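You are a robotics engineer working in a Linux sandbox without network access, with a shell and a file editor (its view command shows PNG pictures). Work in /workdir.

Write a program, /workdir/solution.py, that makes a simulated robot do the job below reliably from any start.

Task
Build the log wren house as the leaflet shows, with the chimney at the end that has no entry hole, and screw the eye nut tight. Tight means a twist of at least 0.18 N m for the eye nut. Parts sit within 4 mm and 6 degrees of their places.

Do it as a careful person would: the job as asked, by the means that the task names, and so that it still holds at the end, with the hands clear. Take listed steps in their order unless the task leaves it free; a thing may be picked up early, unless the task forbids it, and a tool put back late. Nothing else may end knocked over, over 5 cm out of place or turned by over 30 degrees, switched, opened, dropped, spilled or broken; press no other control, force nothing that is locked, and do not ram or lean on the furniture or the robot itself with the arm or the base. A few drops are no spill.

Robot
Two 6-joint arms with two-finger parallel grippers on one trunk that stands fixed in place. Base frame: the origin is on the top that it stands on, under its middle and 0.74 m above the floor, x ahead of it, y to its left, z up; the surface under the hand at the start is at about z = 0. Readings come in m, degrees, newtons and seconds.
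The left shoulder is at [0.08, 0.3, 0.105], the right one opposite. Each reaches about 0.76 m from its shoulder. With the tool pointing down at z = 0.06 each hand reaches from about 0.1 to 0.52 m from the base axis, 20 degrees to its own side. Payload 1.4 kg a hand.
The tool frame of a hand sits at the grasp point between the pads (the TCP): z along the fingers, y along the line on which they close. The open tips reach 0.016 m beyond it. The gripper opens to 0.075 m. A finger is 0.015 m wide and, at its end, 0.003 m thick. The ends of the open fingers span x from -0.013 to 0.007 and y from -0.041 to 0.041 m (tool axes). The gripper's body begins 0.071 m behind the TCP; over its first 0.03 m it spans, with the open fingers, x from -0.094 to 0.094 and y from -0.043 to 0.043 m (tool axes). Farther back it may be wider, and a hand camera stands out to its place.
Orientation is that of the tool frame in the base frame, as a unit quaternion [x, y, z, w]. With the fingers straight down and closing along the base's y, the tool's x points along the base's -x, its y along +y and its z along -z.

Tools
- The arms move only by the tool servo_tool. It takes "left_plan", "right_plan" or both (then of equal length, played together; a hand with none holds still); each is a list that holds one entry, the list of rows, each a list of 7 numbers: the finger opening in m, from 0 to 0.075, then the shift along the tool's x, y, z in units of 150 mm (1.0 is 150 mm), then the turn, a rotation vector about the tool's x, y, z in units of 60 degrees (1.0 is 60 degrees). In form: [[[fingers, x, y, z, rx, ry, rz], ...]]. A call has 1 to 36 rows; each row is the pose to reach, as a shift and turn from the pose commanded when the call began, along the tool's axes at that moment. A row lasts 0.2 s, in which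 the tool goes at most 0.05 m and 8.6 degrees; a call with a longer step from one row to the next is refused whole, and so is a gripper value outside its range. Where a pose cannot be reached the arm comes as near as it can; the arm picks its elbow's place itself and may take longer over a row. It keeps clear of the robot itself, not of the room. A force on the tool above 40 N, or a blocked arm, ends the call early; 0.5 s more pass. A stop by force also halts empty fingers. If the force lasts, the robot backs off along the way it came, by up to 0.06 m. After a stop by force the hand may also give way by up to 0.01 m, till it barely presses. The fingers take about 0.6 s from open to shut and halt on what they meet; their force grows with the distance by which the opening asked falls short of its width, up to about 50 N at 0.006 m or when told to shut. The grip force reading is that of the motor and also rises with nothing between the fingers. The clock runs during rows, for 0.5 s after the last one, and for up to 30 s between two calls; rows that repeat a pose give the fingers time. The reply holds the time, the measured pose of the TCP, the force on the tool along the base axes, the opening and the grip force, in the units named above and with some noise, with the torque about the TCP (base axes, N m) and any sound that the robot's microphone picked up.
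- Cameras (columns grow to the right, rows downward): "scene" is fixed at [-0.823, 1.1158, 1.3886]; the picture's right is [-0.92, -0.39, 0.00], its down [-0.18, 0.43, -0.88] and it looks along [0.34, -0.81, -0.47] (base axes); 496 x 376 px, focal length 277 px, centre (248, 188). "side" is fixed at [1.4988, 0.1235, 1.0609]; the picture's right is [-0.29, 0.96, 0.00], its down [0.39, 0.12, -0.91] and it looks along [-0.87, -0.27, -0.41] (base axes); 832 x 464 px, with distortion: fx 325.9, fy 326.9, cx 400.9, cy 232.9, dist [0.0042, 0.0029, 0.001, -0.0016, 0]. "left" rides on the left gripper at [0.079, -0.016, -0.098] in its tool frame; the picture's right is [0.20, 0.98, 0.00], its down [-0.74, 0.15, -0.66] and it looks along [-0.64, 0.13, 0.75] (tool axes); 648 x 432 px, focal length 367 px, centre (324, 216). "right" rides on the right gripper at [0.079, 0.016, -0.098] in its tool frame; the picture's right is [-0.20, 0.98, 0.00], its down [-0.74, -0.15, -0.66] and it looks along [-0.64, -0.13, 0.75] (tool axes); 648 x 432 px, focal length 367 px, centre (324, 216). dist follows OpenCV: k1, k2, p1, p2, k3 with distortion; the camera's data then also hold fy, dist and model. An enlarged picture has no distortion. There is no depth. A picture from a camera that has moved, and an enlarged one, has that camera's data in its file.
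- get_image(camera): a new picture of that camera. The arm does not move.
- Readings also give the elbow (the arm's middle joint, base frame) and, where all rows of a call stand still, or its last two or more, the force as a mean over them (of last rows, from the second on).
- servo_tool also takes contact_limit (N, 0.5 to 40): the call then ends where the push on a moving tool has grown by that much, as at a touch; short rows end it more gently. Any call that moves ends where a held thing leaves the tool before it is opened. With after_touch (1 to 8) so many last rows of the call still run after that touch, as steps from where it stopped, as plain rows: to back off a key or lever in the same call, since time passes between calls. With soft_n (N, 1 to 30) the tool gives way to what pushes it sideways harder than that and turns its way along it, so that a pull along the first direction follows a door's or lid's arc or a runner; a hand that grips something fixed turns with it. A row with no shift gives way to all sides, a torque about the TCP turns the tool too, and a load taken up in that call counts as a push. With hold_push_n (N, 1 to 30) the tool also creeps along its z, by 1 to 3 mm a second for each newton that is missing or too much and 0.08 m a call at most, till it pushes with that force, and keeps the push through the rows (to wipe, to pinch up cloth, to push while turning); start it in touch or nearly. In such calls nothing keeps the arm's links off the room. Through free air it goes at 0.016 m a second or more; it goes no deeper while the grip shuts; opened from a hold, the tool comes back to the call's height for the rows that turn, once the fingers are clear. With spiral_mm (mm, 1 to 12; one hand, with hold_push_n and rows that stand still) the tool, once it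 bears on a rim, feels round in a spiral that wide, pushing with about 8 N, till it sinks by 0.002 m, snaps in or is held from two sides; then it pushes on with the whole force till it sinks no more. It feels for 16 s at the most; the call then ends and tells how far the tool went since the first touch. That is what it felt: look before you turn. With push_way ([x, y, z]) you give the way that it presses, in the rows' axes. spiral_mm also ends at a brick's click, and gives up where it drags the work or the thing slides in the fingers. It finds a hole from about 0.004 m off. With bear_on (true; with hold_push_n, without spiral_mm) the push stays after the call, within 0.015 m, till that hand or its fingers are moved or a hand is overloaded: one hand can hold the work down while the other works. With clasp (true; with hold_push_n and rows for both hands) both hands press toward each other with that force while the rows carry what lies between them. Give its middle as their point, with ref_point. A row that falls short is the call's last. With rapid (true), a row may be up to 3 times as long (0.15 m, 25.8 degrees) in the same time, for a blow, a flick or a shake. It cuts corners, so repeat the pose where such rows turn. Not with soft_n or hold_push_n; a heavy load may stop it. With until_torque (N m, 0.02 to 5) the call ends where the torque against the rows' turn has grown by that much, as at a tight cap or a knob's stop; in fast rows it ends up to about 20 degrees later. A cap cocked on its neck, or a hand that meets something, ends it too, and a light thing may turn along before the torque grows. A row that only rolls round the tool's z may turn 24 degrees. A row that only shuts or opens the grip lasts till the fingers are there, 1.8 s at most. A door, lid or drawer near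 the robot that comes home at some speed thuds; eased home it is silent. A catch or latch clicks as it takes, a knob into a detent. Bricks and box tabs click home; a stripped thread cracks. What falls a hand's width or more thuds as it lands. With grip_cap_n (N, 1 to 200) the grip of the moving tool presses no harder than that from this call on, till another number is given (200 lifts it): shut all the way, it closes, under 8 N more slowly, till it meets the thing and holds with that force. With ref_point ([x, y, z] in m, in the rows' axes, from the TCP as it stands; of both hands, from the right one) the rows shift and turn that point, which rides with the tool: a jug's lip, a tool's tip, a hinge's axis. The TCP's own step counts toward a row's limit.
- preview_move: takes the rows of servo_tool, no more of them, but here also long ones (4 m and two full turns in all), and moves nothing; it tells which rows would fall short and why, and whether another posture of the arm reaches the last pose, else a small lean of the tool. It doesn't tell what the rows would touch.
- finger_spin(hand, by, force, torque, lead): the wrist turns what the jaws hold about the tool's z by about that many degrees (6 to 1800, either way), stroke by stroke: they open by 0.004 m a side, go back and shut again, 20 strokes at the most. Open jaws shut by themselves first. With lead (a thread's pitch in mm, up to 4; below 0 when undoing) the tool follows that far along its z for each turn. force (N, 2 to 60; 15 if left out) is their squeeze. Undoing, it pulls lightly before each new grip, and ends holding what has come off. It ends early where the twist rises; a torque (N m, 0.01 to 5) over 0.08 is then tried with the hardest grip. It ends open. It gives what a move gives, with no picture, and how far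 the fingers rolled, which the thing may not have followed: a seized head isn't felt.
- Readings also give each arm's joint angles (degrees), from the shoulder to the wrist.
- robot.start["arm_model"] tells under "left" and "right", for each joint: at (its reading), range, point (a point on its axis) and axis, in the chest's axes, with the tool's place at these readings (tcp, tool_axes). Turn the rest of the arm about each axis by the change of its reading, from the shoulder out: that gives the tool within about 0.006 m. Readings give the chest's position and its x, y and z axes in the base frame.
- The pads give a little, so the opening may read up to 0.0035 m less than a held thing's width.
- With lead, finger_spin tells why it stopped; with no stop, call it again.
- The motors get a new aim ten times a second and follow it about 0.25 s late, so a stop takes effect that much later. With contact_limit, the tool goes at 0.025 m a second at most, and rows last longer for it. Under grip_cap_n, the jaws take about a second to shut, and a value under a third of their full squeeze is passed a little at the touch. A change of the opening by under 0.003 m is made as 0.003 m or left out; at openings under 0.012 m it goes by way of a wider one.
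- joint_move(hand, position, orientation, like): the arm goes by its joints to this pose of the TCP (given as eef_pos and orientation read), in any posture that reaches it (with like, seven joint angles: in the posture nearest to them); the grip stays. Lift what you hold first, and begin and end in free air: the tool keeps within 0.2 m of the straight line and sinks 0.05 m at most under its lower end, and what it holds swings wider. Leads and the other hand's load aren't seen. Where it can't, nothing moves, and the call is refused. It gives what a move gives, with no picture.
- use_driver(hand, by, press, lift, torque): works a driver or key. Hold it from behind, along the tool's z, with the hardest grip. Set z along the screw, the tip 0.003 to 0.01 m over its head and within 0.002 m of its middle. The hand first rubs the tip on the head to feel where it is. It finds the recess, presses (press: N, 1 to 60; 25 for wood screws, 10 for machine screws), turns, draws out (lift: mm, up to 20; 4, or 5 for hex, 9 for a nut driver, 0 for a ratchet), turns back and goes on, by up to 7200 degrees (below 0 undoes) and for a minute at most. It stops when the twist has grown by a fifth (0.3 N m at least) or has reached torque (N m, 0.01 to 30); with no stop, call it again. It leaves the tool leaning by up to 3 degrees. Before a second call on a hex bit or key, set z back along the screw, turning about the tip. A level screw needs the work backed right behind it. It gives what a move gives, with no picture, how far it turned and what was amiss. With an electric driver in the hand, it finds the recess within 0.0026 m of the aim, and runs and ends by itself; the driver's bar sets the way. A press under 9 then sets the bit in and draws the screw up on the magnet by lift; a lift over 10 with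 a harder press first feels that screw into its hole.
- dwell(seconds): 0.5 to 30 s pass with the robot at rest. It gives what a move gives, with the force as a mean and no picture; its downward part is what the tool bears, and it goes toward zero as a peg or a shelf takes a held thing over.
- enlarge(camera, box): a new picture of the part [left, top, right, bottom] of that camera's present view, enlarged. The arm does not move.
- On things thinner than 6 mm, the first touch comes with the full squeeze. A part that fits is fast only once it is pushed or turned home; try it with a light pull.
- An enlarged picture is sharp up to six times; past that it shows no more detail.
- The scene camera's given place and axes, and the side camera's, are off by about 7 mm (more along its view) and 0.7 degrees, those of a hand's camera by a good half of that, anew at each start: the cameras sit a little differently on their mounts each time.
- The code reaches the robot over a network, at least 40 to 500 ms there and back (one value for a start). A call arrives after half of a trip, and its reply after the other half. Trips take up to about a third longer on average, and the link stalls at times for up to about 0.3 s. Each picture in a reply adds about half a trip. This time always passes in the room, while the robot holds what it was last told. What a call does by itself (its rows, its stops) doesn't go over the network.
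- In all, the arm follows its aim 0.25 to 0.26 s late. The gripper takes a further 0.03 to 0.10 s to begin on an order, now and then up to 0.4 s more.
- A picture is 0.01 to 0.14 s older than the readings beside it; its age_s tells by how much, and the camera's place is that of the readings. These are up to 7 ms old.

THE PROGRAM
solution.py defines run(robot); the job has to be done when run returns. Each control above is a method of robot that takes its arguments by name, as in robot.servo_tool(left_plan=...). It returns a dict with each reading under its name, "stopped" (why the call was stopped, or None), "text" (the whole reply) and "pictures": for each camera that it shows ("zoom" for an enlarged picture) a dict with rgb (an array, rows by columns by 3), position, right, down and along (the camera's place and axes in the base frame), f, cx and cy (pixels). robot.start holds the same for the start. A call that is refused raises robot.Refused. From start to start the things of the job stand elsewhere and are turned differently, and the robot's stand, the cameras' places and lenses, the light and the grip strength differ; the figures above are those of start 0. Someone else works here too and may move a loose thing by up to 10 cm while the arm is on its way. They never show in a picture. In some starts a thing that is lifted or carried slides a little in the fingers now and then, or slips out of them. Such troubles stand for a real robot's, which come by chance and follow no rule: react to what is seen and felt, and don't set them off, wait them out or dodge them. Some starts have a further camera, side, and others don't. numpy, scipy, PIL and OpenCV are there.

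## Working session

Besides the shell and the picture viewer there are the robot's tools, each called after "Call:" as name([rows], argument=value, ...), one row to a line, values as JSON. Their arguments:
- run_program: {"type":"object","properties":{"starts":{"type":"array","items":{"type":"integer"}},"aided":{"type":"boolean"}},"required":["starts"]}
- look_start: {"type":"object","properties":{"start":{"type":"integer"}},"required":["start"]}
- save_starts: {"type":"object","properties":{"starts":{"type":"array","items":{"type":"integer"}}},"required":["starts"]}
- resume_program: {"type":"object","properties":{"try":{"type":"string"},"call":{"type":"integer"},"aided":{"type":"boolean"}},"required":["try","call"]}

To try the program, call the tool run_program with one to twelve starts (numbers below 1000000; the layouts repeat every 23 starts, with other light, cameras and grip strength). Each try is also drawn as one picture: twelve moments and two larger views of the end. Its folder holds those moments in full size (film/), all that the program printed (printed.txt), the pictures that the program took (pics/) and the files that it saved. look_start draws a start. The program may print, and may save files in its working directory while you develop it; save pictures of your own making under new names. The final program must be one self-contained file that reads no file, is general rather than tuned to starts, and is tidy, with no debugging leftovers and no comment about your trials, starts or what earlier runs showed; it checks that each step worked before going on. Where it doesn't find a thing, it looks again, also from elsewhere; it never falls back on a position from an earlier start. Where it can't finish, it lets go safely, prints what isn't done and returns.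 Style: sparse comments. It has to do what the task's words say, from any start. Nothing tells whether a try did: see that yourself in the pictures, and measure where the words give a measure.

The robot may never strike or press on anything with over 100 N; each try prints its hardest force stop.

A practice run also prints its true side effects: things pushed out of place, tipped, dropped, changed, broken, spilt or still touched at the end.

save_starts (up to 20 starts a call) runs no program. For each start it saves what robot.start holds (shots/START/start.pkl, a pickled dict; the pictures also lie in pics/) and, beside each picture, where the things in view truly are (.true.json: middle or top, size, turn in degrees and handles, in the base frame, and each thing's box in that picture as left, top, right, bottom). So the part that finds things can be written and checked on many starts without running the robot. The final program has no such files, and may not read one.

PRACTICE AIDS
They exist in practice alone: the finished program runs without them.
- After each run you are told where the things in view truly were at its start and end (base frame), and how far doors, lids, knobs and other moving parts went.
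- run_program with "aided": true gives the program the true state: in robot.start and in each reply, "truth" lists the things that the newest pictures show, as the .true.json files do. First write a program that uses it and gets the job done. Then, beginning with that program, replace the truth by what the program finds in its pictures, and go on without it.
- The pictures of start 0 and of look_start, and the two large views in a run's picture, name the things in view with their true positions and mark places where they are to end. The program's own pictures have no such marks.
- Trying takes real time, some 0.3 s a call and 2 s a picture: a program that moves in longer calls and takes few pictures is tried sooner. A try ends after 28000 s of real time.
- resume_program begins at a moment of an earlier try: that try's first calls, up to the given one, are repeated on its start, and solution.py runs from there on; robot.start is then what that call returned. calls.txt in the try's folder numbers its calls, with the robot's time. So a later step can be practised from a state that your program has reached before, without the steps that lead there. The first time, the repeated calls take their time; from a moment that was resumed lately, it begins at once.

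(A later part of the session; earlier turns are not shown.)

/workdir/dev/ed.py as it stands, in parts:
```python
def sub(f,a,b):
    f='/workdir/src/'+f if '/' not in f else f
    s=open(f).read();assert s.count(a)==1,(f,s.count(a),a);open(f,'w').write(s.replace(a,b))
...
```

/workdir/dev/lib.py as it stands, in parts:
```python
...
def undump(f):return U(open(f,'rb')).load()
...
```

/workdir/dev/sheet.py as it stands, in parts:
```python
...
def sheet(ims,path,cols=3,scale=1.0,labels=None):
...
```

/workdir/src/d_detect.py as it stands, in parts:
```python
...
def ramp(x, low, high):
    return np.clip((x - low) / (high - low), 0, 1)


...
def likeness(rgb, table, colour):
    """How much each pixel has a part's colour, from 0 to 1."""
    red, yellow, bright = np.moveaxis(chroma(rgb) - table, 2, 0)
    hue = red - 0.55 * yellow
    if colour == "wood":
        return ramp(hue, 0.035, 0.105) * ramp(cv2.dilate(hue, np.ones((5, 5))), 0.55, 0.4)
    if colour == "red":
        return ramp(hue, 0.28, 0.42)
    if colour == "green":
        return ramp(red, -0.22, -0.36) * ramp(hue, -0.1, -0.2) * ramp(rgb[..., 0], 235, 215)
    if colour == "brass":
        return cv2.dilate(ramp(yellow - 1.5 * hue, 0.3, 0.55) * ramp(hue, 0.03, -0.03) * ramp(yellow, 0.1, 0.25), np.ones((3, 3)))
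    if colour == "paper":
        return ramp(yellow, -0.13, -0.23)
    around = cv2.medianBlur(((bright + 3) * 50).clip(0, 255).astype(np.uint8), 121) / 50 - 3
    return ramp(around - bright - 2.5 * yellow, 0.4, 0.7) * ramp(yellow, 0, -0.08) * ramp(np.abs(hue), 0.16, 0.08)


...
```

```bash
cd /workdir; cat src/e_motion.py src/f_look.py src/f_survey.py
```

```text
# ---------------------------------------------------------------- moving

OPEN = 0.075
ROOM = 18 * MM


class Setback(Exception):
    """A step went otherwise than planned."""


class Arm:
    def __init__(self, side, reply):
        self.side, self.name, self.model = side, "left" if side > 0 else "right", ArmModel(side)
        self.held, self.width, self.synced = None, OPEN, False
        self.slack, self.way, self.droop = np.zeros((3, 6))
        self.dead = np.array([0, 0.11, 0.07, 0.36, 0.48, 0.44]) * DEG
        self.read(reply)
        self.aim = self.goal = self.at = self.q

    def read(self, reply):
        """Joins the rounded joint and tool readings into finer joint angles."""
        angles, position, quat, self.opening, self.torque = (np.array(reply[f"{self.name}_{key}"]) for key in (
            "joint angles", "eef_pos", "orientation", "grip_width", "ft_torque"))
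        q = (np.delete(angles, 2) - (0, 0, 0, 0, 90, 0)) * DEG * (-self.side, 1, 1, 1, self.side, -self.side)
        T, points, axes = forward(self.side, q)
        A = np.r_[np.eye(6) / (0.03 * DEG), cross(axes, T[:3, 3] - points).T / (0.05 * MM), axes.T / (0.035 * DEG)]
        b = np.r_[np.zeros(6), (position - T[:3, 3]) / (0.05 * MM),
                  rotvec(Rotation.from_quat(quat).as_matrix() @ T[:3, :3].T) / (0.035 * DEG)]
        self.q = q + np.linalg.lstsq(A, b, rcond=None)[0]

    def chain(self, q=None):
        q = self.q if q is None else q
        return self.model.chain(q, self.model.error(q) + self.slack)

    def pose(self, q=None):
        return self.chain(q)[0]

    def joints(self, T):
        return self.model.joints(T) - self.slack

    def balls(self, q, opening, load=None):
        """Centres and radii of the balls that cover the load, the hand and the arm."""
        T, points, axes = self.chain(q)
        hand = hand_balls(opening)
        if load is not None:
            hand = np.r_[np.insert(load, 3, 0, axis=1), hand]
        centres, radii = arm_balls(self.side, T, points, axes)
        return np.concatenate([put(T, hand[:, :3]), centres], -2), np.r_[hand[:, 3], radii + 3 * MM]

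    def load(self):
        return None if self.held is None else put(self.held.pose, self.held.shape.balls)

    def aims(self, goals):
        """Commands that lead the joints by their friction."""
        out = []
        for self.goal in goals:
            moved = np.abs(self.goal - self.at) > 0.1 * DEG
            self.way = np.where(moved, np.sign(self.goal - self.at), self.way)
            self.at = np.where(moved, self.goal, self.at)
            out.append(self.goal + self.dead * self.way + self.droop)
        return np.array(out)

    def learn(self, gain=0.3):
        """In free air, what is left of a move tells of the load, and of where the wrist has stuck."""
        wrist = np.arange(6) > 2
        miss = np.clip(self.goal - self.q, -0.6 * DEG, 0.6 * DEG)
        self.droop = 0.85 * self.droop + gain * miss * np.where(wrist, np.abs(self.way), 1)
        self.at, self.way = np.where(wrist, self.q, self.at), np.where(wrist, 0, self.way)


def apart(centres, radii, others, sizes):
    """Least gap between each set of balls and another set."""
    squares = (centres ** 2).sum(-1)[..., None] + (others ** 2).sum(-1) - 2 * centres @ others.T
    return (np.sqrt(np.maximum(squares, 0)) - sizes).min(-1) - radii


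def paced(side, path, step, swing=7 * DEG):
    """Rows along a fine joint path, starting and ending gently."""
    T = forward(side, path)[0]
    cosine = (np.einsum("nij,nij->n", T[1:, :3, :3], T[:-1, :3, :3]) - 1) / 2
    cost = np.maximum(norm(np.diff(T[:, :3, 3], axis=0)) / step, np.arccos(np.clip(cosine, -1, 1)) / swing)
    s = np.r_[0, np.cumsum(cost + 1e-9)]
    for n in itertools.count(1):
        speed = np.minimum(np.minimum(np.arange(n), np.arange(n)[::-1]) * 0.35 + 0.4, 1)
        if speed.sum() >= s[-1]:
            at = np.cumsum(speed) / speed.sum() * s[-1]
            return np.column_stack([np.interp(at, s, column) for column in path.T])


def between(a, b):
    return np.linspace(a, b, int(np.abs((b - a) * (3, 3, 3, 2, 1.5, 1)).max() / (4.5 * DEG)) + 3)


class Rig:
    """Both arms, and what is known to stand round them."""

    def __init__(self, robot):
        self.robot, self.bodies, self.fixtures = robot, [], [Body("stand", np.eye(4))]
        self.arms = {side: Arm(side, robot.start) for side in (1, -1)}
        self.random = np.random.default_rng(0)

    def call(self, name, **arguments):
        reply = getattr(self.robot, name)(**arguments)
        note("call", name, arguments, reply)
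        if "left_eef_pos" in reply:
            for arm in self.arms.values():
                arm.read(reply)
        return reply

    def standing(self):
        return [b for b in self.bodies if b.holder is None]

    def room(self, arm, Q, opening, load=None, skip=(), alone=False):
        """Least clearance of an arm and its load at each of the joint readings Q."""
        centres, radii = arm.balls(Q, opening, load)
        d = centres[..., 2] - radii
        low, high = centres.min((0, 1)) - 0.1, centres.max((0, 1)) + 0.1
        for body in self.standing() + self.fixtures:
            pose = body.pose
            middle = put(pose, body.shape.middle)
            if body not in skip and norm(middle - np.clip(middle, low, high)) < body.shape.radius:
                d = np.minimum(d, body.shape.distance(put(inv(pose), centres), radii + 2 * ROOM) - radii)
        column = np.array([(0.06, 0.3 * arm.side, z) for z in (0.04, 0.1)])
        d[:, :-3] = np.minimum(d[:, :-3], apart(centres[:, :-3], radii[:-3], column, 0.06))
        d = np.minimum(d.min(1), fold_gap(arm.side, *forward(arm.side, Q)[:2]))
        if not alone:
            other = self.arms[-arm.side]
            others, sizes = other.balls(other.q, other.opening, other.load())
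            some = (np.arange(len(sizes)) % 3 == 0) | (sizes > 0.012)
            others, sizes = others[some], sizes[some] + 3 * MM
            near = (apart(centres[:, ::4].reshape(1, -1, 3), 0, others, sizes).reshape(len(d), -1).min(1) < 0.13)
            if near.any():
                d[near] = np.minimum(d[near], apart(centres[near], radii, others, sizes).min(1))
        return d

    def play(self, arm, goals, width=None, hold=0, **options):
        """Runs rows of joint goals; an early stop is a setback."""
        aims = arm.aims([*goals, *[goals[-1]] * hold])
        arm.width = arm.width if width is None else width
        while len(aims):
            steps = inv(forward(arm.side, arm.aim)[0]) @ forward(arm.side, aims[:36])[0]
            turns = Rotation.from_matrix(steps[:, :3, :3]).as_rotvec()
            count = np.argmax(np.r_[norm(turns) > 168 * DEG, True])
            rows = np.c_[np.full(len(steps), arm.width), steps[:, :3, 3] / 0.15, turns / (60 * DEG)][:count]
            reply = self.call("servo_tool", **{arm.name + "_plan": [rows.tolist()]}, **options)
            if reply["stopped"]:
                arm.aim = arm.goal = arm.at = arm.q
                arm.way, arm.synced = np.zeros(6), False
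                raise Setback(reply["stopped"])
            arm.aim, aims = aims[count - 1], aims[count:]

    def grip(self, arm, width, **options):
        self.play(arm, [arm.goal], width, **options)

    def sync(self, arm):
        """Makes the commanded pose known again; the hand must be in free air."""
        T, q = forward(arm.side, arm.aim)[0], arm.aim / DEG
        like = np.insert(q * (-arm.side, 1, 1, 1, arm.side, -arm.side) + (0, 0, 0, 0, 90, 0), 2, 0)
        try:
            self.call("joint_move", hand=arm.name, position=T[:3, 3].tolist(), like=like.tolist(),
                      orientation=Rotation.from_matrix(T[:3, :3]).as_quat().tolist())
            arm.synced = True
        except self.robot.Refused:
            pass

    def track(self, arm, poses, step, start=None):
        """Rows that carry the tool straight from pose to pose."""
        rows, here = [], arm.pose(arm.goal if start is None else start)
        for T in poses:
            path = arm.joints(np.array([blend(here, T, t) for t in np.linspace(0, 1, 9)]))
            if leeway(arm.side, path).min() < -2 * DEG:
                raise Setback("a straight move is out of reach")
            rows += list(paced(arm.side, path, step))
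            here = T
        return rows

    def line(self, arm, *poses, step=20 * MM, **options):
        self.play(arm, self.track(arm, poses, step), **options)

    def escape(self, arm, q, opening):
        """Short steps from a tight spot toward the open."""
        way, load = [q], arm.load()
        room = self.room(arm, q[None], opening, load)[0]
        while room < 2 * ROOM and len(way) < 7:
            steps = self.random.normal(size=(80, 6)) * (1.5, 2, 3, 4, 4, 6) * DEG
            ends, middles = (self.room(arm, way[-1] + t * steps, opening, load) for t in (1, 0.5))
            ends[(middles < room - MM) | (leeway(arm.side, way[-1] + steps) < DEG)] = -1
            if ends.max() < room + MM:
                break
            room = ends.max()
            way.append(way[-1] + steps[ends.argmax()])
        return way

    def route(self, arm, goal, opening, wanted):
        """Corners of a short clear way in joint space, or None."""
        start, load, weight = arm.goal, arm.load(), np.array([3, 3, 3, 1.5, 1.5, 0.7])
        ends = np.array([start, goal])
        tips, tight = arm.pose(ends)[:, :3, 3], self.room(arm, ends, opening, load)

        def clear(Q):
            away = norm(arm.pose(Q)[:, None, :3, 3] - tips)
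            need = np.minimum((tight - 0.25 * np.abs(tight) - MM + 0.15 * away).min(1), wanted)
            return self.room(arm, Q, opening, load) >= need

        def passes(a, b):
            Q = between(a, b)
            return clear(Q[2::5]).all() and clear(Q).all()

        def straighten(way):
            far = next(k for k in range(len(way) - 1, 0, -1) if k == 1 or passes(way[0], way[k]))
            return [way[0], *(straighten(way[far:]) if far < len(way) - 1 else way[-1:])]

        if passes(start, goal):
            return [start, goal]
        low, high = joint_limits(arm.side)
        trees = [[[q], self.escape(arm, q, opening)] for q in ends]
        for spread in (3, 6, 10, 15, 22, 30, 40, 55):
            vias = start + self.random.random((90, 1)) * (goal - start)
            vias += self.random.normal(size=vias.shape) * spread * DEG * (0.7, 0.8, 1, 1.2, 1, 1)
            vias = np.clip(vias, np.maximum(low, (-9, -9, 24 * DEG, -9, -9, -9)) + 3 * DEG, high - 3 * DEG)
            vias = vias[clear(vias)]
            for via in vias[np.argsort(norm((vias - start) * weight) + norm((vias - goal) * weight))[:10]]:
                joined = []
                for tree in trees:
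                    nearest = tree[1:2] + sorted(tree[:1] + tree[2:], key=lambda way: norm((way[-1] - via) * weight))[:2]
                    way = next((way for way in nearest if passes(way[-1], via)), None)
                    if way is not None:
                        tree.append(way + [via])
                        joined.append(way)
                if len(joined) == 2:
                    return straighten(joined[0] + [via] + joined[1][::-1])
        return None

    def travel(self, arm, goal, width=None):
        """Goes through free air to these joint readings."""
        width = arm.width if width is None else width
        opening = arm.opening if arm.held else max(width, arm.opening)
        corners = self.route(arm, goal, opening, ROOM) or self.route(arm, goal, opening, 0.5 * ROOM)
        if corners is None:
            raise Setback("no clear way")
        if not arm.synced:
            self.sync(arm)
        arm.slack = np.zeros(6)
        rows = [q for a, b in zip(corners, corners[1:]) for q in paced(arm.side, between(a, b), 40 * MM)]
        self.play(arm, rows, width, hold=2)
        arm.learn(0.1)
# ---------------------------------------------------------------- looking

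class Eyes(Rig):
    def stances(self):
        stances = {side: Stance(arm.model, arm.q, arm.opening) for side, arm in self.arms.items()}
        for side, arm in self.arms.items():
            stances[side].slack.x = arm.slack
        return stances

    def shoot(self, arm, stances, points=None):
        """A picture by a hand's camera, enlarged round the points if any are given."""
        if points is not None:
            whole = View(None, arm.side, stances)
            uv = np.clip(whole.project(whole.camera()[0], points)[0], 0, whole.size)
            half = np.clip((np.ptp(uv, axis=0) / whole.size).max() * 0.58 + 0.02, 0.1, 0.5) * whole.size
            middle = np.clip((uv.max(0) + uv.min(0)) / 2, half, whole.size - half)
            if half[0] < 0.42 * whole.size[0]:
                corners = np.r_[middle - half, middle + half].round().astype(int).tolist()
                return View(self.call("enlarge", camera=arm.name, box=corners)["pictures"]["zoom"], arm.side, stances)
        return View(self.call("get_image", camera=arm.name)["pictures"][arm.name], arm.side, stances)

    def visible(self, arm, q, points, skip):
        stances = self.stances()
        stances[arm.side] = Stance(arm.model, q, OPEN)
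        view = View(None, arm.side, stances)
        seen = view.within(view.project(view.camera()[0], points)[0], 8)
        return (seen & ~Blockers(view, [b for b in self.bodies if b not in skip]).hide(points)).mean()

    def face(self, arm, points, reach, rise, skip=(), keep=False):
        """Brings an empty hand's camera to where it sees the points, from the given distances and elevations."""
        middle, count = points.mean(0), 2500
        az, roll = self.random.uniform(0, 2 * math.pi, (2, count))
        el, d = self.random.uniform(*rise, count) * DEG, self.random.uniform(*reach, count)
        R = about(2, az) @ about(1, math.pi / 2 + el) @ about(2, roll)
        Q = arm.model.joints(frame(R @ about(0, -11 * DEG), middle - d[:, None] * R[..., 2]) @ inv(arm.model.eye()))
        cost = 0.1 * norm((Q - arm.q) * (2, 2, 2, 1, 1, 0.5)) + 0.2 * d / reach[1]
        order = [i for i in np.argsort(cost + 9 * (leeway(arm.side, Q) < 4 * DEG))[:150] if leeway(arm.side, Q[i]) > 0]
        order = np.array(order, int)[self.room(arm, Q[order], OPEN) > 1.5 * ROOM][:24] if order else []
        choices = [(self.visible(arm, Q[i], points, skip) - cost[i], Q[i]) for i in order]
        if keep and norm(put(arm.pose(), arm.model.eye()[:3, 3]) - middle) < 1.15 * reach[1]:
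            choices.append((self.visible(arm, arm.q, points, skip) - 0.1, None))
        for _, q in sorted(choices, key=lambda c: -c[0])[:4]:
            try:
                if q is not None:
                    self.travel(arm, q, OPEN)
                return True
            except Setback:
                continue
        return False

    def measure(self, views, loose, marks=(), reaches=(3.0, 1.2)):
        """Fits the loose bodies to the views; with landmarks, the arms' own errors as well."""
        shown, stances = [*loose, *marks], views[0].stances
        arms = [self.arms[side] for side in {v.side for v in views}] if marks else []
        free = [b.var for b in shown] + [v for arm in arms for v in (arm.model.var, stances[arm.side].slack)]
        edges = fit(views, shown, free, [b for b in self.bodies if b not in shown], reaches)
        scores = {}
        for body in shown:
            scores[body] = np.concatenate([e.agreement() for e in edges if e.body is body] + [np.zeros(12)]).mean()
        note("measure", self, views, loose, marks, scores)
        for arm in arms:
            arm.slack = stances[arm.side].slack.x
            arm.model.var.commit()
        return scores
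# ---------------------------------------------------------------- getting to know the table

OUTLOOKS = np.array([(-23, 11, 79, 75, -36, -101), (-20, -13, 98, 83, -28, -80), (-13, -30, 123, 64, -43, -102),
                     (-61, -29, 117, 53, 18, 112), (-5, 14, 75, 68, 26, 101), (26, 13, 86, 42, -49, -109),
                     (-7, -24, 102, 79, -6, -77), (22, -18, 103, 81, -22, -101)]) * DEG
KIT = ["leaflet"] + ["roof"] * 2 + ["plain"] * 2 + ["ridge"] + ["log"] * 12 + ["chimney", "nut"]


class Survey(Eyes):
    def adjust(self, views, bodies, reaches):
        """Fits the bodies and both arms' errors to many views at once."""
        fingers = [Finger(side, sign) for side in self.arms for sign in (1, -1)]
        free = [a.model.var for a in self.arms.values()] + [v.stances[v.side].slack for v in views]
        edges = fit(views, bodies + fingers, free + [b.var for b in bodies],
                    [b for b in self.bodies if b not in bodies], reaches)
        return {b: agreement(edges, b) for b in bodies}

    def sight_fingers(self, arm, views):
        """Finds how a camera sits on its hand, from several first guesses."""
        var, fingers, tries = arm.model.var, [Finger(arm.side, 1), Finger(arm.side, -1)], []
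        for offset in [np.zeros(3), *box(7, 7, 10)]:
            var.x = var.mean + np.r_[np.zeros(18), offset * MM, np.zeros(3)]
            tries.append((agreement(fit(views, fingers, [var], reaches=(4, 2, 0.8))), var.x))
            if tries[-1][0] > 0.72:
                break
        var.x = max(tries, key=lambda t: t[0])[1]
        note("log", "fingers", np.array([t[0] for t in tries]), var.x[18:21] * 1e3)

    def sight_base(self, view, spread):
        """Finds the base in one view, and turns that view's joints until it shows where it is believed to be."""
        clues, base = Clues([view], self.tables, [], "wood"), self.base
        score, seen, T = 0, None, base.pose
        for attempt in range(24):
            if attempt % 3 == 1:
                poses = base.pose @ flat(*self.random.normal(size=(3, 600)) * [[spread], [spread], [0.04]])
                T = clues.climb(SHAPES["plate"], poses, np.array([1, 1, 0, 0.3, 0.3, 0.6]), (6, 5, 4, 3, 2), self.random, 12)[0]
            elif attempt:
                T = seen.pose @ nudge(self.random.normal(size=6) * np.r_[[6 * MM] * 3, [2 * DEG] * 3])
            guess = Body("base", T)
            guess.loosen(6, 2)
            found = agreement(fit([view], [guess], [guess.var], reaches=(10, 6, 3, 1.5)))
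            if found > score or seen is None:
                score, seen = found, guess
            if score > 0.78:
                break
        note("log", "sight", attempt, score, (seen.pose[:3, 3] - base.pose[:3, 3]) * 1e3, rotvec(seen.pose) / DEG)
        if score < 0.6:
            return False
        wanted, slack = base.pose @ inv(seen.pose) @ view.camera()[0], view.stances[view.side].slack
        for _ in range(4):
            C, links = view.camera()
            step = wanted @ inv(C)
            slack.x = slack.x + np.linalg.solve(links[slack], np.r_[step[:3, 3], rotvec(step)])
        return True

    def calibrate(self, views):
        """Learns both arms' errors from their own fingers and from the base."""
        for arm in self.arms.values():
            self.sight_fingers(arm, [v for v in views if v.side == arm.side][:3])
        self.tables = {side: table_colour([v for v in views if v.side == side]) for side in self.arms}
        self.base = Body("base", flat(0.32, 0, 0))
        self.base.loosen([40, 40, 0.01], [0.01, 0.01, 1])
        used = []
        for view in views * 2:
            if view not in used and self.sight_base(view, 0.015 if used else 0.035):
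                used.append(view)
                self.adjust(used, [self.base], (5, 2))
        return len({v.side for v in used}) == 2

    def seeing(self, views, body, most=6):
        """The views that show the body best."""
        points = put(body.pose, np.split(body.shape.probes, 2)[0])

        def worth(view):
            uv, local = view.project(view.camera()[0], points)
            seen = view.within(uv, 4) & ~Blockers(view, []).hide(points)
            return seen.mean() / norm(local).mean()
        return [view for w, view in sorted(((worth(v), v) for v in views), key=lambda p: -p[0])[:most] if w > 0.2]

    def settle(self, views, kind, T):
        """Fits a part, and the poses that look much like it, near T; gives the best with its score."""
        shape, tries = SHAPES[kind], []
        for twin in [np.zeros(3), *TWINS.get(kind, [])]:
            body = Body(kind, T @ shift(shape.middle) @ turn(twin) @ shift(-shape.middle))
            body.slide(5, 2 if kind == "nut" else 0.3)
            best = self.seeing(views, body)
            edges = fit(best, [body], [body.var], self.bodies, (5, 2.5, 1.2)) if best else []
            tries.append((agreement(edges), body))
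        note("log", "   settle", kind, np.array([t[0] for t in tries]))
        return max(tries, key=lambda t: t[0])

    def seek(self, views, kinds, usual=False):
        """Adds what the views show of the wanted kinds to the known bodies; gives the kinds still missing."""
        missing, clues = [], {}
        for kind in kinds:
            if COLOUR[kind] not in clues:
                clues = {COLOUR[kind]: Clues(views, self.tables, self.bodies, COLOUR[kind])}
            traces, tries = clues[COLOUR[kind]], [(0, None)]
            for rest in (RESTS[kind][:1] if usual else RESTS[kind]) * 3:
                T, evidence = traces.guess(kind, rest, self.random)
                note("log", "  guess", kind, rest, evidence, T[:3, 3] * 1e3)
                if evidence > 0.12:
                    tries.append(self.settle(views, kind, T))
                if tries[-1][0] > 0.62:
                    break
            score, body = max(tries, key=lambda t: t[0])
            if score > 0.42:
                self.bodies.append(body)
                traces.explain(body)
            else:
                missing.append(kind)
        return missing
```

```bash
cd /workdir; cat src/g_task.py; cat dev/lib.py dev/mech.py dev/fake.py dev/t29.py dev/boot.py dev/show.py dev/ed.py dev/sheet.py
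```

```text
# ---------------------------------------------------------------- handling parts

class Hold:
    """How a kind of part is pinched (mm, degrees), and how deep it sits in its place."""

    def __init__(self, width, points, leans, engage, rise, turns=(0, 180), best=0, rolls=(0,)):
        self.width, self.engage, self.rise = width * MM, engage * MM, rise * MM
        rows = []
        for point, yaw, lean, roll in itertools.product(points, turns, leans, rolls):
            G = flat(0, 0, yaw * DEG) @ frame(DOWN @ about(1, lean * DEG)) @ shift(-MM, 0, -7 * MM)
            at = shift(np.array(point) * MM)
            cost = abs(lean) / 30 + abs(point[0] * -math.cos(yaw * DEG) - best) / 30 + abs(roll) / 5
            rows.append((at @ G, at @ turn(EX * roll * DEG) @ G, cost, self.width + SPARE + abs(roll) * 0.7 * MM))
        self.grasps, self.reaches, self.costs, self.openings = map(np.array, zip(*rows))


SPARE = 16 * MM
GABLE_HOLD = Hold(20.5, [(0, 0, 50), (16, 0, 44), (-16, 0, 44)], range(-42, 43, 7), 5.5, 34, rolls=(0, 8, -8, 16, -16, 24, -24))
HOLDS = dict(
    log=Hold(20.7, [(x, 0, 0) for x in (0, 12, -12, 26, -26)], range(-30, 31, 10), 5.4, 28, best=12),
    plain=GABLE_HOLD, entry=GABLE_HOLD,
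    roof=Hold(13.5, [(x, 0, 16) for x in (0, 18, -18)], range(-30, 31, 10), 11, 26),
    ridge=Hold(41.2, [(x, 0, 12) for x in (0, 15, -15)], range(-42, 43, 7), 22, 36),
    chimney=Hold(24.3, [(0, 0, 22)], range(-42, 43, 7), 12, 26, turns=(0, 90, 180, 270)))
COURSE = 11.3 * MM


class Hands(Eyes):
    def park(self, arm):
        self.travel(arm, arm.model.joints(frame(DOWN, (0.27, 0.36 * arm.side, 0.14))))

    def go(self, arm, T, width=None):
        """Travels to a pose; the other arm makes way if it has to."""
        goal = arm.model.joints(T)
        opening = arm.opening if arm.held else OPEN
        crowded = self.room(arm, goal[None], opening, arm.load()) < self.room(arm, goal[None], opening, arm.load(), alone=True)
        if crowded and self.room(arm, goal[None], opening, arm.load()) < 1.5 * ROOM:
            self.park(self.arms[-arm.side])
        try:
            self.travel(arm, goal, width)
        except Setback as trouble:
            if str(trouble) != "no clear way":
                raise
            self.park(self.arms[-arm.side])
            self.travel(arm, goal, width)

    def rate(self, arm, body, tools, rise, opening):
        """Cost of having the tool at these poses and risen from them; infinite where the arm or the room forbids."""
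        Q = arm.model.joints(tools), arm.model.joints(shift(*rise) @ tools)
        free = np.minimum(leeway(arm.side, Q[0]), leeway(arm.side, Q[1]))
        cost, i = np.full(len(free), np.inf), np.flatnonzero(free > 1.5 * DEG)
        if len(i):
            room = np.minimum(*[self.room(arm, q[i], opening, skip=[body], alone=True) for q in Q])
            cost[i] = np.where(room > 0.5 * MM, 1.5 * np.exp(-free[i] / (5 * DEG)) + 3 * np.exp(-room / (2.5 * MM)), np.inf)
            cost[i] += 0.3 * np.abs(Q[0][i, 5]) / 2 + 2 * np.maximum(0, 50 * DEG - Q[0][i, 2])
        return cost

    def plan(self, body, aims):
        """The best arm, grasp and target among all that work at both ends."""
        hold, plans = HOLDS[body.kind], []
        for arm in self.arms.values():
            pick = hold.costs.copy()
            for opening in np.unique(hold.openings):
                i = hold.openings == opening
                pick[i] += self.rate(arm, body, body.pose @ hold.reaches[i], 45 * MM * EZ, opening)
            i = np.argsort(pick)[:min(150, np.isfinite(pick).sum())]
            for aim in aims if len(i) else ():
                target = aim()
                cost = pick[i] + self.rate(arm, body, target @ hold.grasps[i], hold.rise * target[:3, 2], hold.width + SPARE)
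                if cost.min() < np.inf:
                    plans.append((cost.min(), arm, i[cost.argmin()], aim))
        return min(plans, key=lambda p: p[0], default=None)

    def pick(self, arm, body, k):
        hold, up = HOLDS[body.kind], shift(0, 0, 45 * MM)
        G = hold.reaches[k]
        self.go(arm, up @ body.pose @ G, OPEN)
        body.loosen([4, 4, 0.3], [0.3, 0.3, 3])
        score = self.measure([self.shoot(arm, self.stances())], [body], reaches=(6, 2.5, 1.2))[body]
        if score < 0.3:
            raise Setback("not where it was")
        self.grip(arm, hold.openings[k])
        self.line(arm, shift(0, 0, 8 * MM) @ body.pose @ G, step=15 * MM, hold=1)
        arm.learn()
        self.line(arm, body.pose @ G, step=4 * MM, hold=1)
        pose = inv(arm.pose()) @ body.pose @ G @ inv(hold.grasps[k])
        self.grip(arm, 0.0, hold=1)
        note("log", "grip", body.kind, arm.opening * 1e3, (pose - inv(hold.grasps[k]))[:3, 3] * 1e3)
        if abs(arm.opening + MM - hold.width) > 4 * MM:
            raise Setback("the grip missed")
        body.holder, arm.held = arm.side, body
        body.set(pose)
        self.line(arm, up @ arm.pose(arm.goal), step=15 * MM, hold=1)
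        arm.learn(0.1)
        body.loosen([3, 0.5, 3], [1, 4, 1])
        self.measure([self.shoot(arm, self.stances())], [body], reaches=(6, 2.5, 1.2))

    def marks(self):
        """The house so far, each part free to have shifted within its play."""
        for body in self.built:
            body.loosen([0.5, 0.5, 0.15], [0.6 if body.kind in ("plain", "entry") else 0.15, 0.15, 0.3])
        self.base.loosen([0.5, 0.5, 0.01], [0.01, 0.01, 0.2])
        return [self.cleats, self.base, *self.built]

    def inspect(self, arm, body):
        """Measures a part against the house, by both cameras."""
        other, stances = self.arms[-arm.side], self.stances()
        points = put(body.state(stances)[0], body.shape.balls)
        views = [self.shoot(arm, stances), self.shoot(other, stances, np.r_[points, points - 25 * MM * EZ])]
        return self.measure(views, [body], self.marks())[body]

    def insert(self, arm, target, offsets):
        """Lowers the held part onto its place, at one offset after the other, until it sinks in."""
        body = arm.held
        engage = HOLDS[body.kind].engage

        def tool(lift, offset):
            return target @ shift(*offset, lift) @ inv(body.pose)

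        def error():
            return (inv(target) @ arm.pose() @ body.pose)[:3, 3]

        for offset in offsets:
            rows = self.track(arm, [tool(engage + 6 * MM, offset)], 8 * MM)
            self.play(arm, rows + self.track(arm, [tool(engage - 8 * MM, offset)], 3.5 * MM, rows[-1]), hold=1)
            note("log", "  peck", np.array(offset) * 1e3, error() * 1e3, rotvec(inv(target) @ arm.pose() @ body.pose) / DEG, (arm.q - arm.goal) / DEG)
            if error()[2] < engage - 3.3 * MM:
                if engage > 6 * MM:
                    self.line(arm, tool(-4 * MM, error()[:2]), step=4 * MM, hold=1)
                    note("log", "  down", error() * 1e3)
                return True
        return False

    def release(self, arm, rise):
        body, pose = arm.held, arm.pose()
        body.holder = arm.held = None
        body.set(pose @ body.pose)
        self.line(arm, pose, width=HOLDS[body.kind].width + SPARE, hold=3)
        self.line(arm, shift(*rise) @ pose, step=12 * MM, hold=2)
        arm.learn(0.1)

    def place(self, arm, aim):
        body, target = arm.held, aim()
        rise = HOLDS[body.kind].rise * target[:3, 2]
        self.go(arm, shift(*rise) @ target @ inv(body.pose))
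        points = put(arm.pose() @ body.pose, body.shape.balls)
        self.face(self.arms[-arm.side], points, (0.22, 0.32), (12, 40), skip=[body], keep=True)
        ring = circle(MM, 6)[:-1]
        for offsets in (np.zeros((3, 2)), np.r_[[(0, 0)], 0.9 * ring], np.r_[[(0, 0)], 1.6 * ring[:, ::-1]]):
            body.loosen([3, 1.5, 2], [2, 3, 1.5])
            self.inspect(arm, body)
            target = aim()
            if self.insert(arm, target, offsets):
                break
            self.line(arm, shift(*rise) @ arm.pose(), shift(*rise * 0.7) @ target @ inv(body.pose), step=10 * MM, hold=2)
        else:
            raise Setback("it would not go in")
        self.release(arm, rise)
        body.set(target, 2, 2)
        self.inspect(arm, body)
        E = inv(target) @ body.pose
        note("log", "PLACED", body.kind, E[:3, 3] * 1e3, rotvec(E) / DEG, body.pose[:3, 3] * 1e3)

    def wall(self, course, sign, flip):
        """Place of a log or gable: by the plan, drawn toward the notches of the logs below."""
        spot = (sign * 0.055, 0, math.pi / 2 + flip) if course % 2 else (0, sign * 0.055, flip)
        T = self.base.pose @ flat(*spot, DIM["sill_z"] * MM + min(course, 6) * COURSE)
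        if course == 1:
            return T
        notches = np.array([put(inv(T) @ b.pose, (s * 0.055, 0, 0)) for s in (1, -1)
                            for b in self.built[2 * course - 4:2 * course - 2]])
        a, b = (notches[norm(notches[:, :2] - (s * 0.055, 0)).argmin()] for s in (1, -1))
        return T @ flat(*(0.7 * (a + b)[:2] / 2), 0.7 * (a - b)[1] / 0.11)

    def slope(self, sign, flip):
        """Place of a roof board, on the gables' pegs."""
        pitch = math.atan2(DIM["apex"] - DIM["eave"], DIM["gable_l"])
        feet = [put(turn(EY * s * pitch), EX * s * DIM["peg_s"] * MM) + EZ * DIM["apex"] * MM for s in (1, -1)]
        gables = sorted(self.built[12:14], key=lambda b: b.pose[0, 3])
        near, far = (max(put(b.pose, feet), key=lambda p: sign * p[1]) for b in gables)
        heading = math.atan2((far - near)[1], (far - near)[0])
        return flat(*((near + far) / 2)[:2], heading, (near + far)[2] / 2) @ turn(-EX * sign * pitch) @ flat(0, 0, flip)

    def crest(self):
        height = np.mean([b.pose[2, 3] for b in self.built[12:14]]) + (DIM["apex"] + 6.8 - DIM["ridge_v"]) * MM
        return self.base.pose @ shift(0, 0, height)

    def flue(self, quarter):
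        return self.built[16].pose @ flat(DIM["stub_x"] * MM, 0, quarter * math.pi / 2, DIM["ridge_h"] * MM)

    def vacancies(self):
        """What the leaflet asks for next: kinds of part, each with a function that gives its place."""
        n, flips = len(self.built), (0, math.pi)
        if n < 14:
            wanted = [("log" if n < 12 else "plain" if s > 0 else "entry", partial(self.wall, n // 2 + 1, s, f))
                      for s in (1, -1) for f in flips]
        elif n < 16:
            wanted = [("roof", partial(self.slope, s, f)) for s in (1, -1) for f in flips]
        else:
            wanted = [("ridge", self.crest)] if n == 16 else [("chimney", partial(self.flue, k)) for k in range(4)]
        return [(kind, aim) for kind, aim in wanted if all(gap(aim(), b.pose)[0] > 9 * MM for b in self.built[-1:])]
import os
os.environ['OMP_NUM_THREADS']=os.environ['OPENBLAS_NUM_THREADS']='1'
import glob,pickle,sys,time,copy,traceback
STATE=dict(calls=0,fits=0,log=None,clock=0,save=False)
def fmt(a):
    return ' '.join(f'{x:.2f}' if isinstance(x,(float,np.floating)) or (isinstance(x,np.ndarray) and x.ndim==0) else str(x) for x in a)
def say(*a):
    t=f"[{STATE['calls']} {STATE['clock']:.0f}s] "+fmt(a)
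    if STATE['log']:print(t,file=STATE['log'],flush=True)
    else:print(t)
def note(what,*a):
    if what=='call':
        STATE['calls']+=1;STATE['clock']=a[2].get('clock',STATE['clock']);STATE['reply']=a[2] if 'clock' in a[2] else STATE.get('reply')
        if a[2].get('stopped'):say('STOPPED',a[0],a[2]['stopped'])
        for l in a[2].get('text','').split('\n'):
            if l and not l.startswith(('clock','left_','right_','chest','head pan','left joints','right joints')) and 'clock' in a[2]:say('  TEXT',l[:200])
    elif what=='log':say(*a)
    elif what=='measure':
        rig,views,loose,marks,scores=a;STATE['fits']+=1;k=STATE['calls']
        say(' fit',*[f"{b.kind} {scores[b]:.2f} d={b.var.x[:3]*1e3} {b.var.x[3:]/DEG}" for b in loose[:3]],*([f'marks {np.mean([scores[b] for b in marks]):.2f}']+[f'{views[0].stances[v.side].slack.x/DEG}' for v in views[:2]] if marks else []))
        if STATE['save']:
            W=[]
            for v in views:
                w=copy.copy(v);w.rgb=cv2.imencode('.jpg',v.rgb,[cv2.IMWRITE_JPEG_QUALITY,96])[1];W.append(w)
            dump((W,loose,marks,rig.bodies),f'fit{k}.pkl')
for _f in sorted(glob.glob('/workdir/src/*.py')):
    exec(compile(open(_f).read(),_f,'exec'))
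sys.path.insert(0,'/workdir/dev')
from sheet import sheet
np.set_printoptions(precision=2,suppress=True,linewidth=200)
class P(pickle.Pickler):
    def persistent_id(s,o):
        if isinstance(o,Shape):return next(k for k,v in SHAPES.items() if v is o)
        if o is STATE.get('robot',s):return 'robot'
class U(pickle.Unpickler):
    def persistent_load(s,k):return STATE.get('robot') if k=='robot' else SHAPES[k]
def dump(o,f):
    with open(f,'wb') as h:P(h).dump(o)
def undump(f):return U(open(f,'rb')).load()
def loadfit(run,k):
    W,loose,marks,bodies=undump(glob.glob(f'/workdir/runs/{run}*')[0]+f'/fit{k}.pkl')
    for w in W:w.rgb=cv2.imdecode(w.rgb,1)
    return W,loose,marks,bodies
def begin(robot):STATE.update(robot=robot,log=open('log.txt','w'),save=True)
def checkpoint(job):dump((job,STATE['calls']),f"ck{STATE['calls']}.pkl");say('CHECKPOINT cpu',time.process_time())
def restore(run,k):
    job,STATE['calls']=undump(glob.glob(f'/workdir/runs/{run}*')[0]+f'/ck{k}.pkl');return job
def draw(view,bodies,others=(),up=1,edges=None):
    im=cv2.resize(view.rgb,None,fx=up,fy=up,interpolation=cv2.INTER_CUBIC) if up!=1 else view.rgb.copy()
    bl=Blockers(view,[*bodies,*others])
    for b in bodies:
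        e=Edges(view,b,bl,1.2*MM,limit=2000)
        if not e.count: continue
        a=e.agreement()
        for p,k in zip((e.uv+.5)*up-.5,a):
            cv2.circle(im,tuple(np.round(p*16).astype(int).tolist()),12,(0,255,0) if k>.3 else (0,120,255),-1,cv2.LINE_AA,4)
    return im
def readq(side,r):
    a=np.delete(r[('left','right')[side<0]+'_joint angles'],2)*DEG
    return np.array([-side*a[0],a[1],a[2],a[3],side*(a[4]-math.pi/2),-side*a[5]])
def known1(job):
    for s,x in pickle.load(open('/workdir/dev/cal1f.pkl','rb')).items():job.arms[s].model.var.x=x
    job.bodies=[Body(k,p) for k,p in pickle.load(open('/workdir/dev/scene1.pkl','rb'))[0]]
    job.fixtures.append(Body('leaflet',flat(.6028,.055,-3.7*DEG)))
from lib import *
def setup(robot):
    job=Hands(robot);known1(job);job.built=[];job.base=next(b for b in job.bodies if b.kind=='base');job.cleats=next(b for b in job.bodies if b.kind=='cleats');return job
def build(job,n):
    while len(job.built)<n:
        W=job.vacancies();P=[]
        L=[b for b in job.bodies if b.kind in [k for k,_ in W] and b not in job.built]
        L.sort(key=lambda b:(b.pose[1,3]<0,norm(b.pose[:2,3]-job.base.pose[:2,3])))
        for b in L:
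            p=job.plan(b,[a for k,a in W if k==b.kind])
            if p:break
        else:say('no plan for',[b.kind for b in L]);return
        c,arm,k,aim=p;G=HOLDS[b.kind].reaches[k];say('PLAN',b.kind,b.pose[:3,3],c,arm.name,inv(G)[:3,3]*1e3,'lean',math.acos(-G[2,2])/DEG,'roll',math.asin(G[2,1])/DEG,aim()[:3,3]*1e3)
        job.robot.shut=HOLDS[b.kind].width-.002
        job.pick(arm,b,k);job.place(arm,aim);job.built.append(b)
        if STATE['save']:checkpoint(job)
if __name__=='__main__':
    from fake import Fake
    job=setup(Fake())
    job.measure=lambda v,l,m=(),reaches=0:{b:1 for b in l}
    build(job,18);say(time.process_time())
from lib import *
class Fake:
    """Kinematic stand-in for dry runs."""
    class Refused(Exception):pass
    def __init__(s):
        s.T={1:frame(DOWN,(.4,.297,.13)),-1:frame(DOWN,(.4,-.297,.13))};s.w={1:.075,-1:.075};s.t=0;s.start=s.reply();s.job=None
    def reply(s):
        r=dict(clock=s.t,stopped=None,text='')
        for k,n in((1,'left'),(-1,'right')):
            q=inverse(k,s.T[k])/DEG
            r.update({n+'_joint angles':np.insert(q*(-k,1,1,1,k,-k)+(0,0,0,0,90,0),2,0),n+'_eef_pos':s.T[k][:3,3],n+'_orientation':Rotation.from_matrix(s.T[k][:3,:3]).as_quat(),n+'_grip_width':s.w[k],n+'_ft_torque':[0,0,0]})
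        return r
    def servo_tool(s,**kw):
        for k,n in((1,'left'),(-1,'right')):
            if n+'_plan' in kw:
                T0=s.T[k];rows=kw[n+'_plan'][0];assert len(rows)<=36
                for r in rows:
                    T=T0@frame(rot(np.array(r[4:])*60*DEG),np.array(r[1:4])*.15);d,a=gap(T,s.T[k]);assert d<.05 and a<8.6*DEG,(d,a/DEG);s.T[k]=T
                    s.w[k]=r[0] if r[0]>0 else getattr(s,'shut',.02)
                s.t+=.2*len(rows)+.8
        return s.reply()
    def joint_move(s,hand,position,orientation,like):
        s.T[1 if hand=='left' else -1]=frame(Rotation.from_quat(orientation).as_matrix(),position);s.t+=1;return s.reply()
    def get_image(s,camera):return dict(pictures={camera:dict(rgb=np.zeros((432,648,3),np.uint8),f=366.9,cx=324,cy=216)})
    def enlarge(s,camera,box):return dict(pictures=dict(zoom=dict(rgb=np.zeros((432,648,3),np.uint8),f=366.9,cx=324,cy=216)))
    def dwell(s,seconds):s.t+=seconds;return s.reply()
from lib import *
from boot import truth
import lib
def go(s):
    job,V=undump(glob.glob(f'/workdir/runs/*_start{s}/survey.pkl')[0]);job.__class__=Survey;t=time.time()
    n=lib.note;lib.note=lambda *a:None
    job.calibrate([V[i] for i in(2,10,4,12,3,11,5,13)]);lib.note=n
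    job.cleats=Body('cleats',job.base.pose);job.bodies=[job.base,job.cleats];t1=time.time()
    miss=job.seek(V,KIT,True);t2=time.time()
    print('START',s,'missing',miss,t1-t,t2-t1)
    return job,V
if __name__=='__main__':
    ims=[]
    for s in map(int,sys.argv[1:]):
        job,V=go(s);dump((job,V),f'/tmp/boot{s}.pkl')
        for b in truth(s):
            c=min((c for c in job.bodies if COLOUR.get(c.kind)==COLOUR[b.kind]),key=lambda c:norm(c.pose[:2,3]-b.pose[:2,3]));print(f'{norm(c.pose[:2,3]-b.pose[:2,3])*1e3:.1f}',end=' ')
        print()
        ims+=[draw(V[i],job.bodies) for i in(4,7,15)]
    sheet(ims,'/workdir/v/a.png',3,.8)
from lib import *
import json
from scipy.optimize import least_squares
def truth(start):
    T={}
    for f in glob.glob(f'/workdir/shots/{start}/pics/*.true.json'):
        for t in json.load(open(f))['things']:T[(t['name'],tuple(t['centre']))]=t
    out=[]
    for t in T.values():
        k={'notched log':'log','entry gable':'entry','plain gable':'plain','roof board':'roof'}[t['name']]
        out.append(Body(k,flat(*t['centre'][:2],(t['yaw']+(90 if k=='roof' else 0))*DEG,.011 if k=='log' else 0)))
    return out
def load(run,models):
    D=pickle.load(open(f'/workdir/runs/{run}/data.pkl','rb'));V=[];Z=[]
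    for d in D:
        s=d['s'];st={s:Stance(models[s],readq(s,d['r']),.075)}
        V.append(View(d['p'],s,st))
        for n,p in d.get('z',[]):
            Z.append(View(p,s,st));Z[-1].name=f"{n} {d['i']}"
    return V,Z
def calib_sfm(run,V,models,W,sc):
    S=pickle.load(open(f'/workdir/runs/{run}/sfm.pkl','rb'))
    for s,m in models.items():
        idx=[i for i in range(len(V)) if V[i].side==s and S['cnt'][i]>60]
        def f(x):
            m.zero.x=x[:6];m.mount.x=x[6:];r=[]
            for i in idx:
                M=W@frame(S['R'][i],S['C'][i]*sc);C=V[i].camera()[0]
                r+=[(M[:3,3]-C[:3,3])*1e3,rotvec(M[:3,:3]@C[:3,:3].T)/DEG*5]
            return np.concatenate(r+[x[:6]/m.zero.sigma,x[6:]/m.mount.sigma])
        r=least_squares(f,np.zeros(12));f(r.x);print(s,r.fun.std(),m.zero.x/DEG,m.mount.x[:3]*1e3,m.mount.x[3:]/DEG)
# crude own-finger mask from the pictures
def add_masks(V):
    M={}
    for s in(1,-1):
        med=np.median(np.array([v.rgb.max(2) for v in V if v.side==s]),0);m=(med<100).astype(np.uint8)
        M[s]=cv2.dilate(cv2.morphologyEx(m,cv2.MORPH_OPEN,np.ones((3,3))),np.ones((9,9)))>0
    def within(self,uv,margin=2):
        ok=((uv>margin)&(uv<self.size-1-margin)).all(-1)
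        p=np.clip((uv-self.centre)*366.9/self.f+[323.5,215.5],0,[647,431]).astype(int)
        return ok&~M[self.side][p[...,1],p[...,0]]
    View.within=within
    return M
if __name__=='__main__':
    models={1:ArmModel(1),-1:ArmModel(-1)}
    V,_=load('005_start1',models);add_masks(V)
    calib_sfm('005_start1',V,models,nudge(np.r_[-14.5e-3,-5.35e-3,2.96e-3,np.array([-.42,1.69,.76])*DEG]),1.0177)
    B=truth(1)
    for b in B:b.loosen([.5,.5,.01],[.01,.01,.4])
    L=[b for b in B if b.kind=='log']
    t=time.time()
    free=[v for m in models.values() for v in(m.zero,m.mount,m.sag)]+[b.var for b in L]
    E=fit(V[::2],L,free,others=[b for b in B if b.kind!='log'],reaches=(8,4,2))
    print(time.time()-t,np.mean(np.concatenate([e.agreement() for e in E])))
    for m in models.values():print(m.zero.x/DEG,m.sag.x/DEG,m.mount.x[:3]*1e3,m.mount.x[3:]/DEG)
    print(np.array([np.r_[b.var.x[:2]*1e3,b.var.x[5]/DEG] for b in L]).T)
    pickle.dump({s:(m.zero.x,m.sag.x,m.mount.x) for s,m in models.items()},open('cal1.pkl','wb'))
    B+=[Body('base',flat(.332,.031,0)),Body('cleats',flat(.332,.031,0)),Body('ridge',flat(.605,-.258,120*DEG)),Body('chimney',flat(.17,.129,.5))]
    sheet([draw(V[i],B) for i in(16,28,64,87)],'/workdir/v/a.png',2,1.3)
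from lib import *
run=sys.argv[1];ims=[];lab=[];raw='raw' in sys.argv
for k in sys.argv[2:]:
    if not k.isdigit():continue
    W,loose,marks,bodies=loadfit(run,k)
    for w in W[:4]:
        ims.append(w.rgb if raw else draw(w,[*loose,*marks],[b for b in bodies if b not in loose and b not in marks]));lab.append(k)
sheet(ims,'/workdir/v/a.png',3 if len(ims)>4 else 2,1 if len(ims)>4 else 1.3,lab)
def sub(f,a,b):
    f='/workdir/src/'+f if '/' not in f else f
    s=open(f).read();assert s.count(a)==1,(f,s.count(a),a);open(f,'w').write(s.replace(a,b))
def between(f,a,b,new):
    f='/workdir/src/'+f if '/' not in f else f
    s=open(f).read();i=s.index(a);j=s.index(b,i) if b else len(s);open(f,'w').write(s[:i]+new+s[j:])
import sys,numpy as np,cv2
def sheet(ims,path,cols=3,scale=1.0,labels=None):
    h=max(i.shape[0] for i in ims);w=max(i.shape[1] for i in ims)
    rows=(len(ims)+cols-1)//cols
    W=np.zeros((rows*h,cols*w,3),np.uint8)
    for k,im in enumerate(ims):
        im=np.ascontiguousarray(im).copy()
        if im.ndim==2: im=np.dstack([im]*3)
        if labels is not None: cv2.putText(im,str(labels[k]),(5,22),0,.7,(0,255,255),2)
        W[(k//cols)*h:(k//cols)*h+im.shape[0],(k%cols)*w:(k%cols)*w+im.shape[1]]=im
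    if scale!=1: W=cv2.resize(W,None,fx=scale,fy=scale,interpolation=cv2.INTER_AREA if scale<1 else cv2.INTER_CUBIC)
    cv2.imwrite(path,W[...,::-1])
if __name__=='__main__':
    import os
    out,cols,scale=sys.argv[1],int(sys.argv[2]),float(sys.argv[3])
    fs=sys.argv[4:]
    sheet([cv2.imread(f)[...,::-1] for f in fs],out,cols,scale,[os.path.basename(f)[:-4] for f in fs])
```

```bash
cd /workdir/dev; python - <<'E'
from ed import *
sub('d_detect.py','''    if colour == "green":
        return ramp(red, -0.22, -0.36) * ramp(hue, -0.1, -0.2) * ramp(rgb[..., 0], 235, 215)''','''    if colour == "green":
        return ramp(red, -0.22, -0.36) * ramp(hue, -0.1, -0.2) * ramp(rgb[..., 0] * 1.0, 235, 215)''')
E
cat > t30.py <<'E'
from lib import *
job,V=undump('/tmp/boot0.pkl') if os.path.exists('/tmp/boot0.pkl') else None
sheet([v.rgb for v in V],'/workdir/v/a.png',4,.62,list(range(18)))
E
python t30.py; ls /workdir/runs
```

```text
002_start1
003_start1
004_start1
005_start1
005_start2
005_start6
006_start1
007_start1
008_start1
009_start1
010_start1
011_start1
012_start1
013_start1
014_start1
015_start1
016_start1
017_start0
017_start10
017_start13
017_start2
017_start4
017_start7
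```

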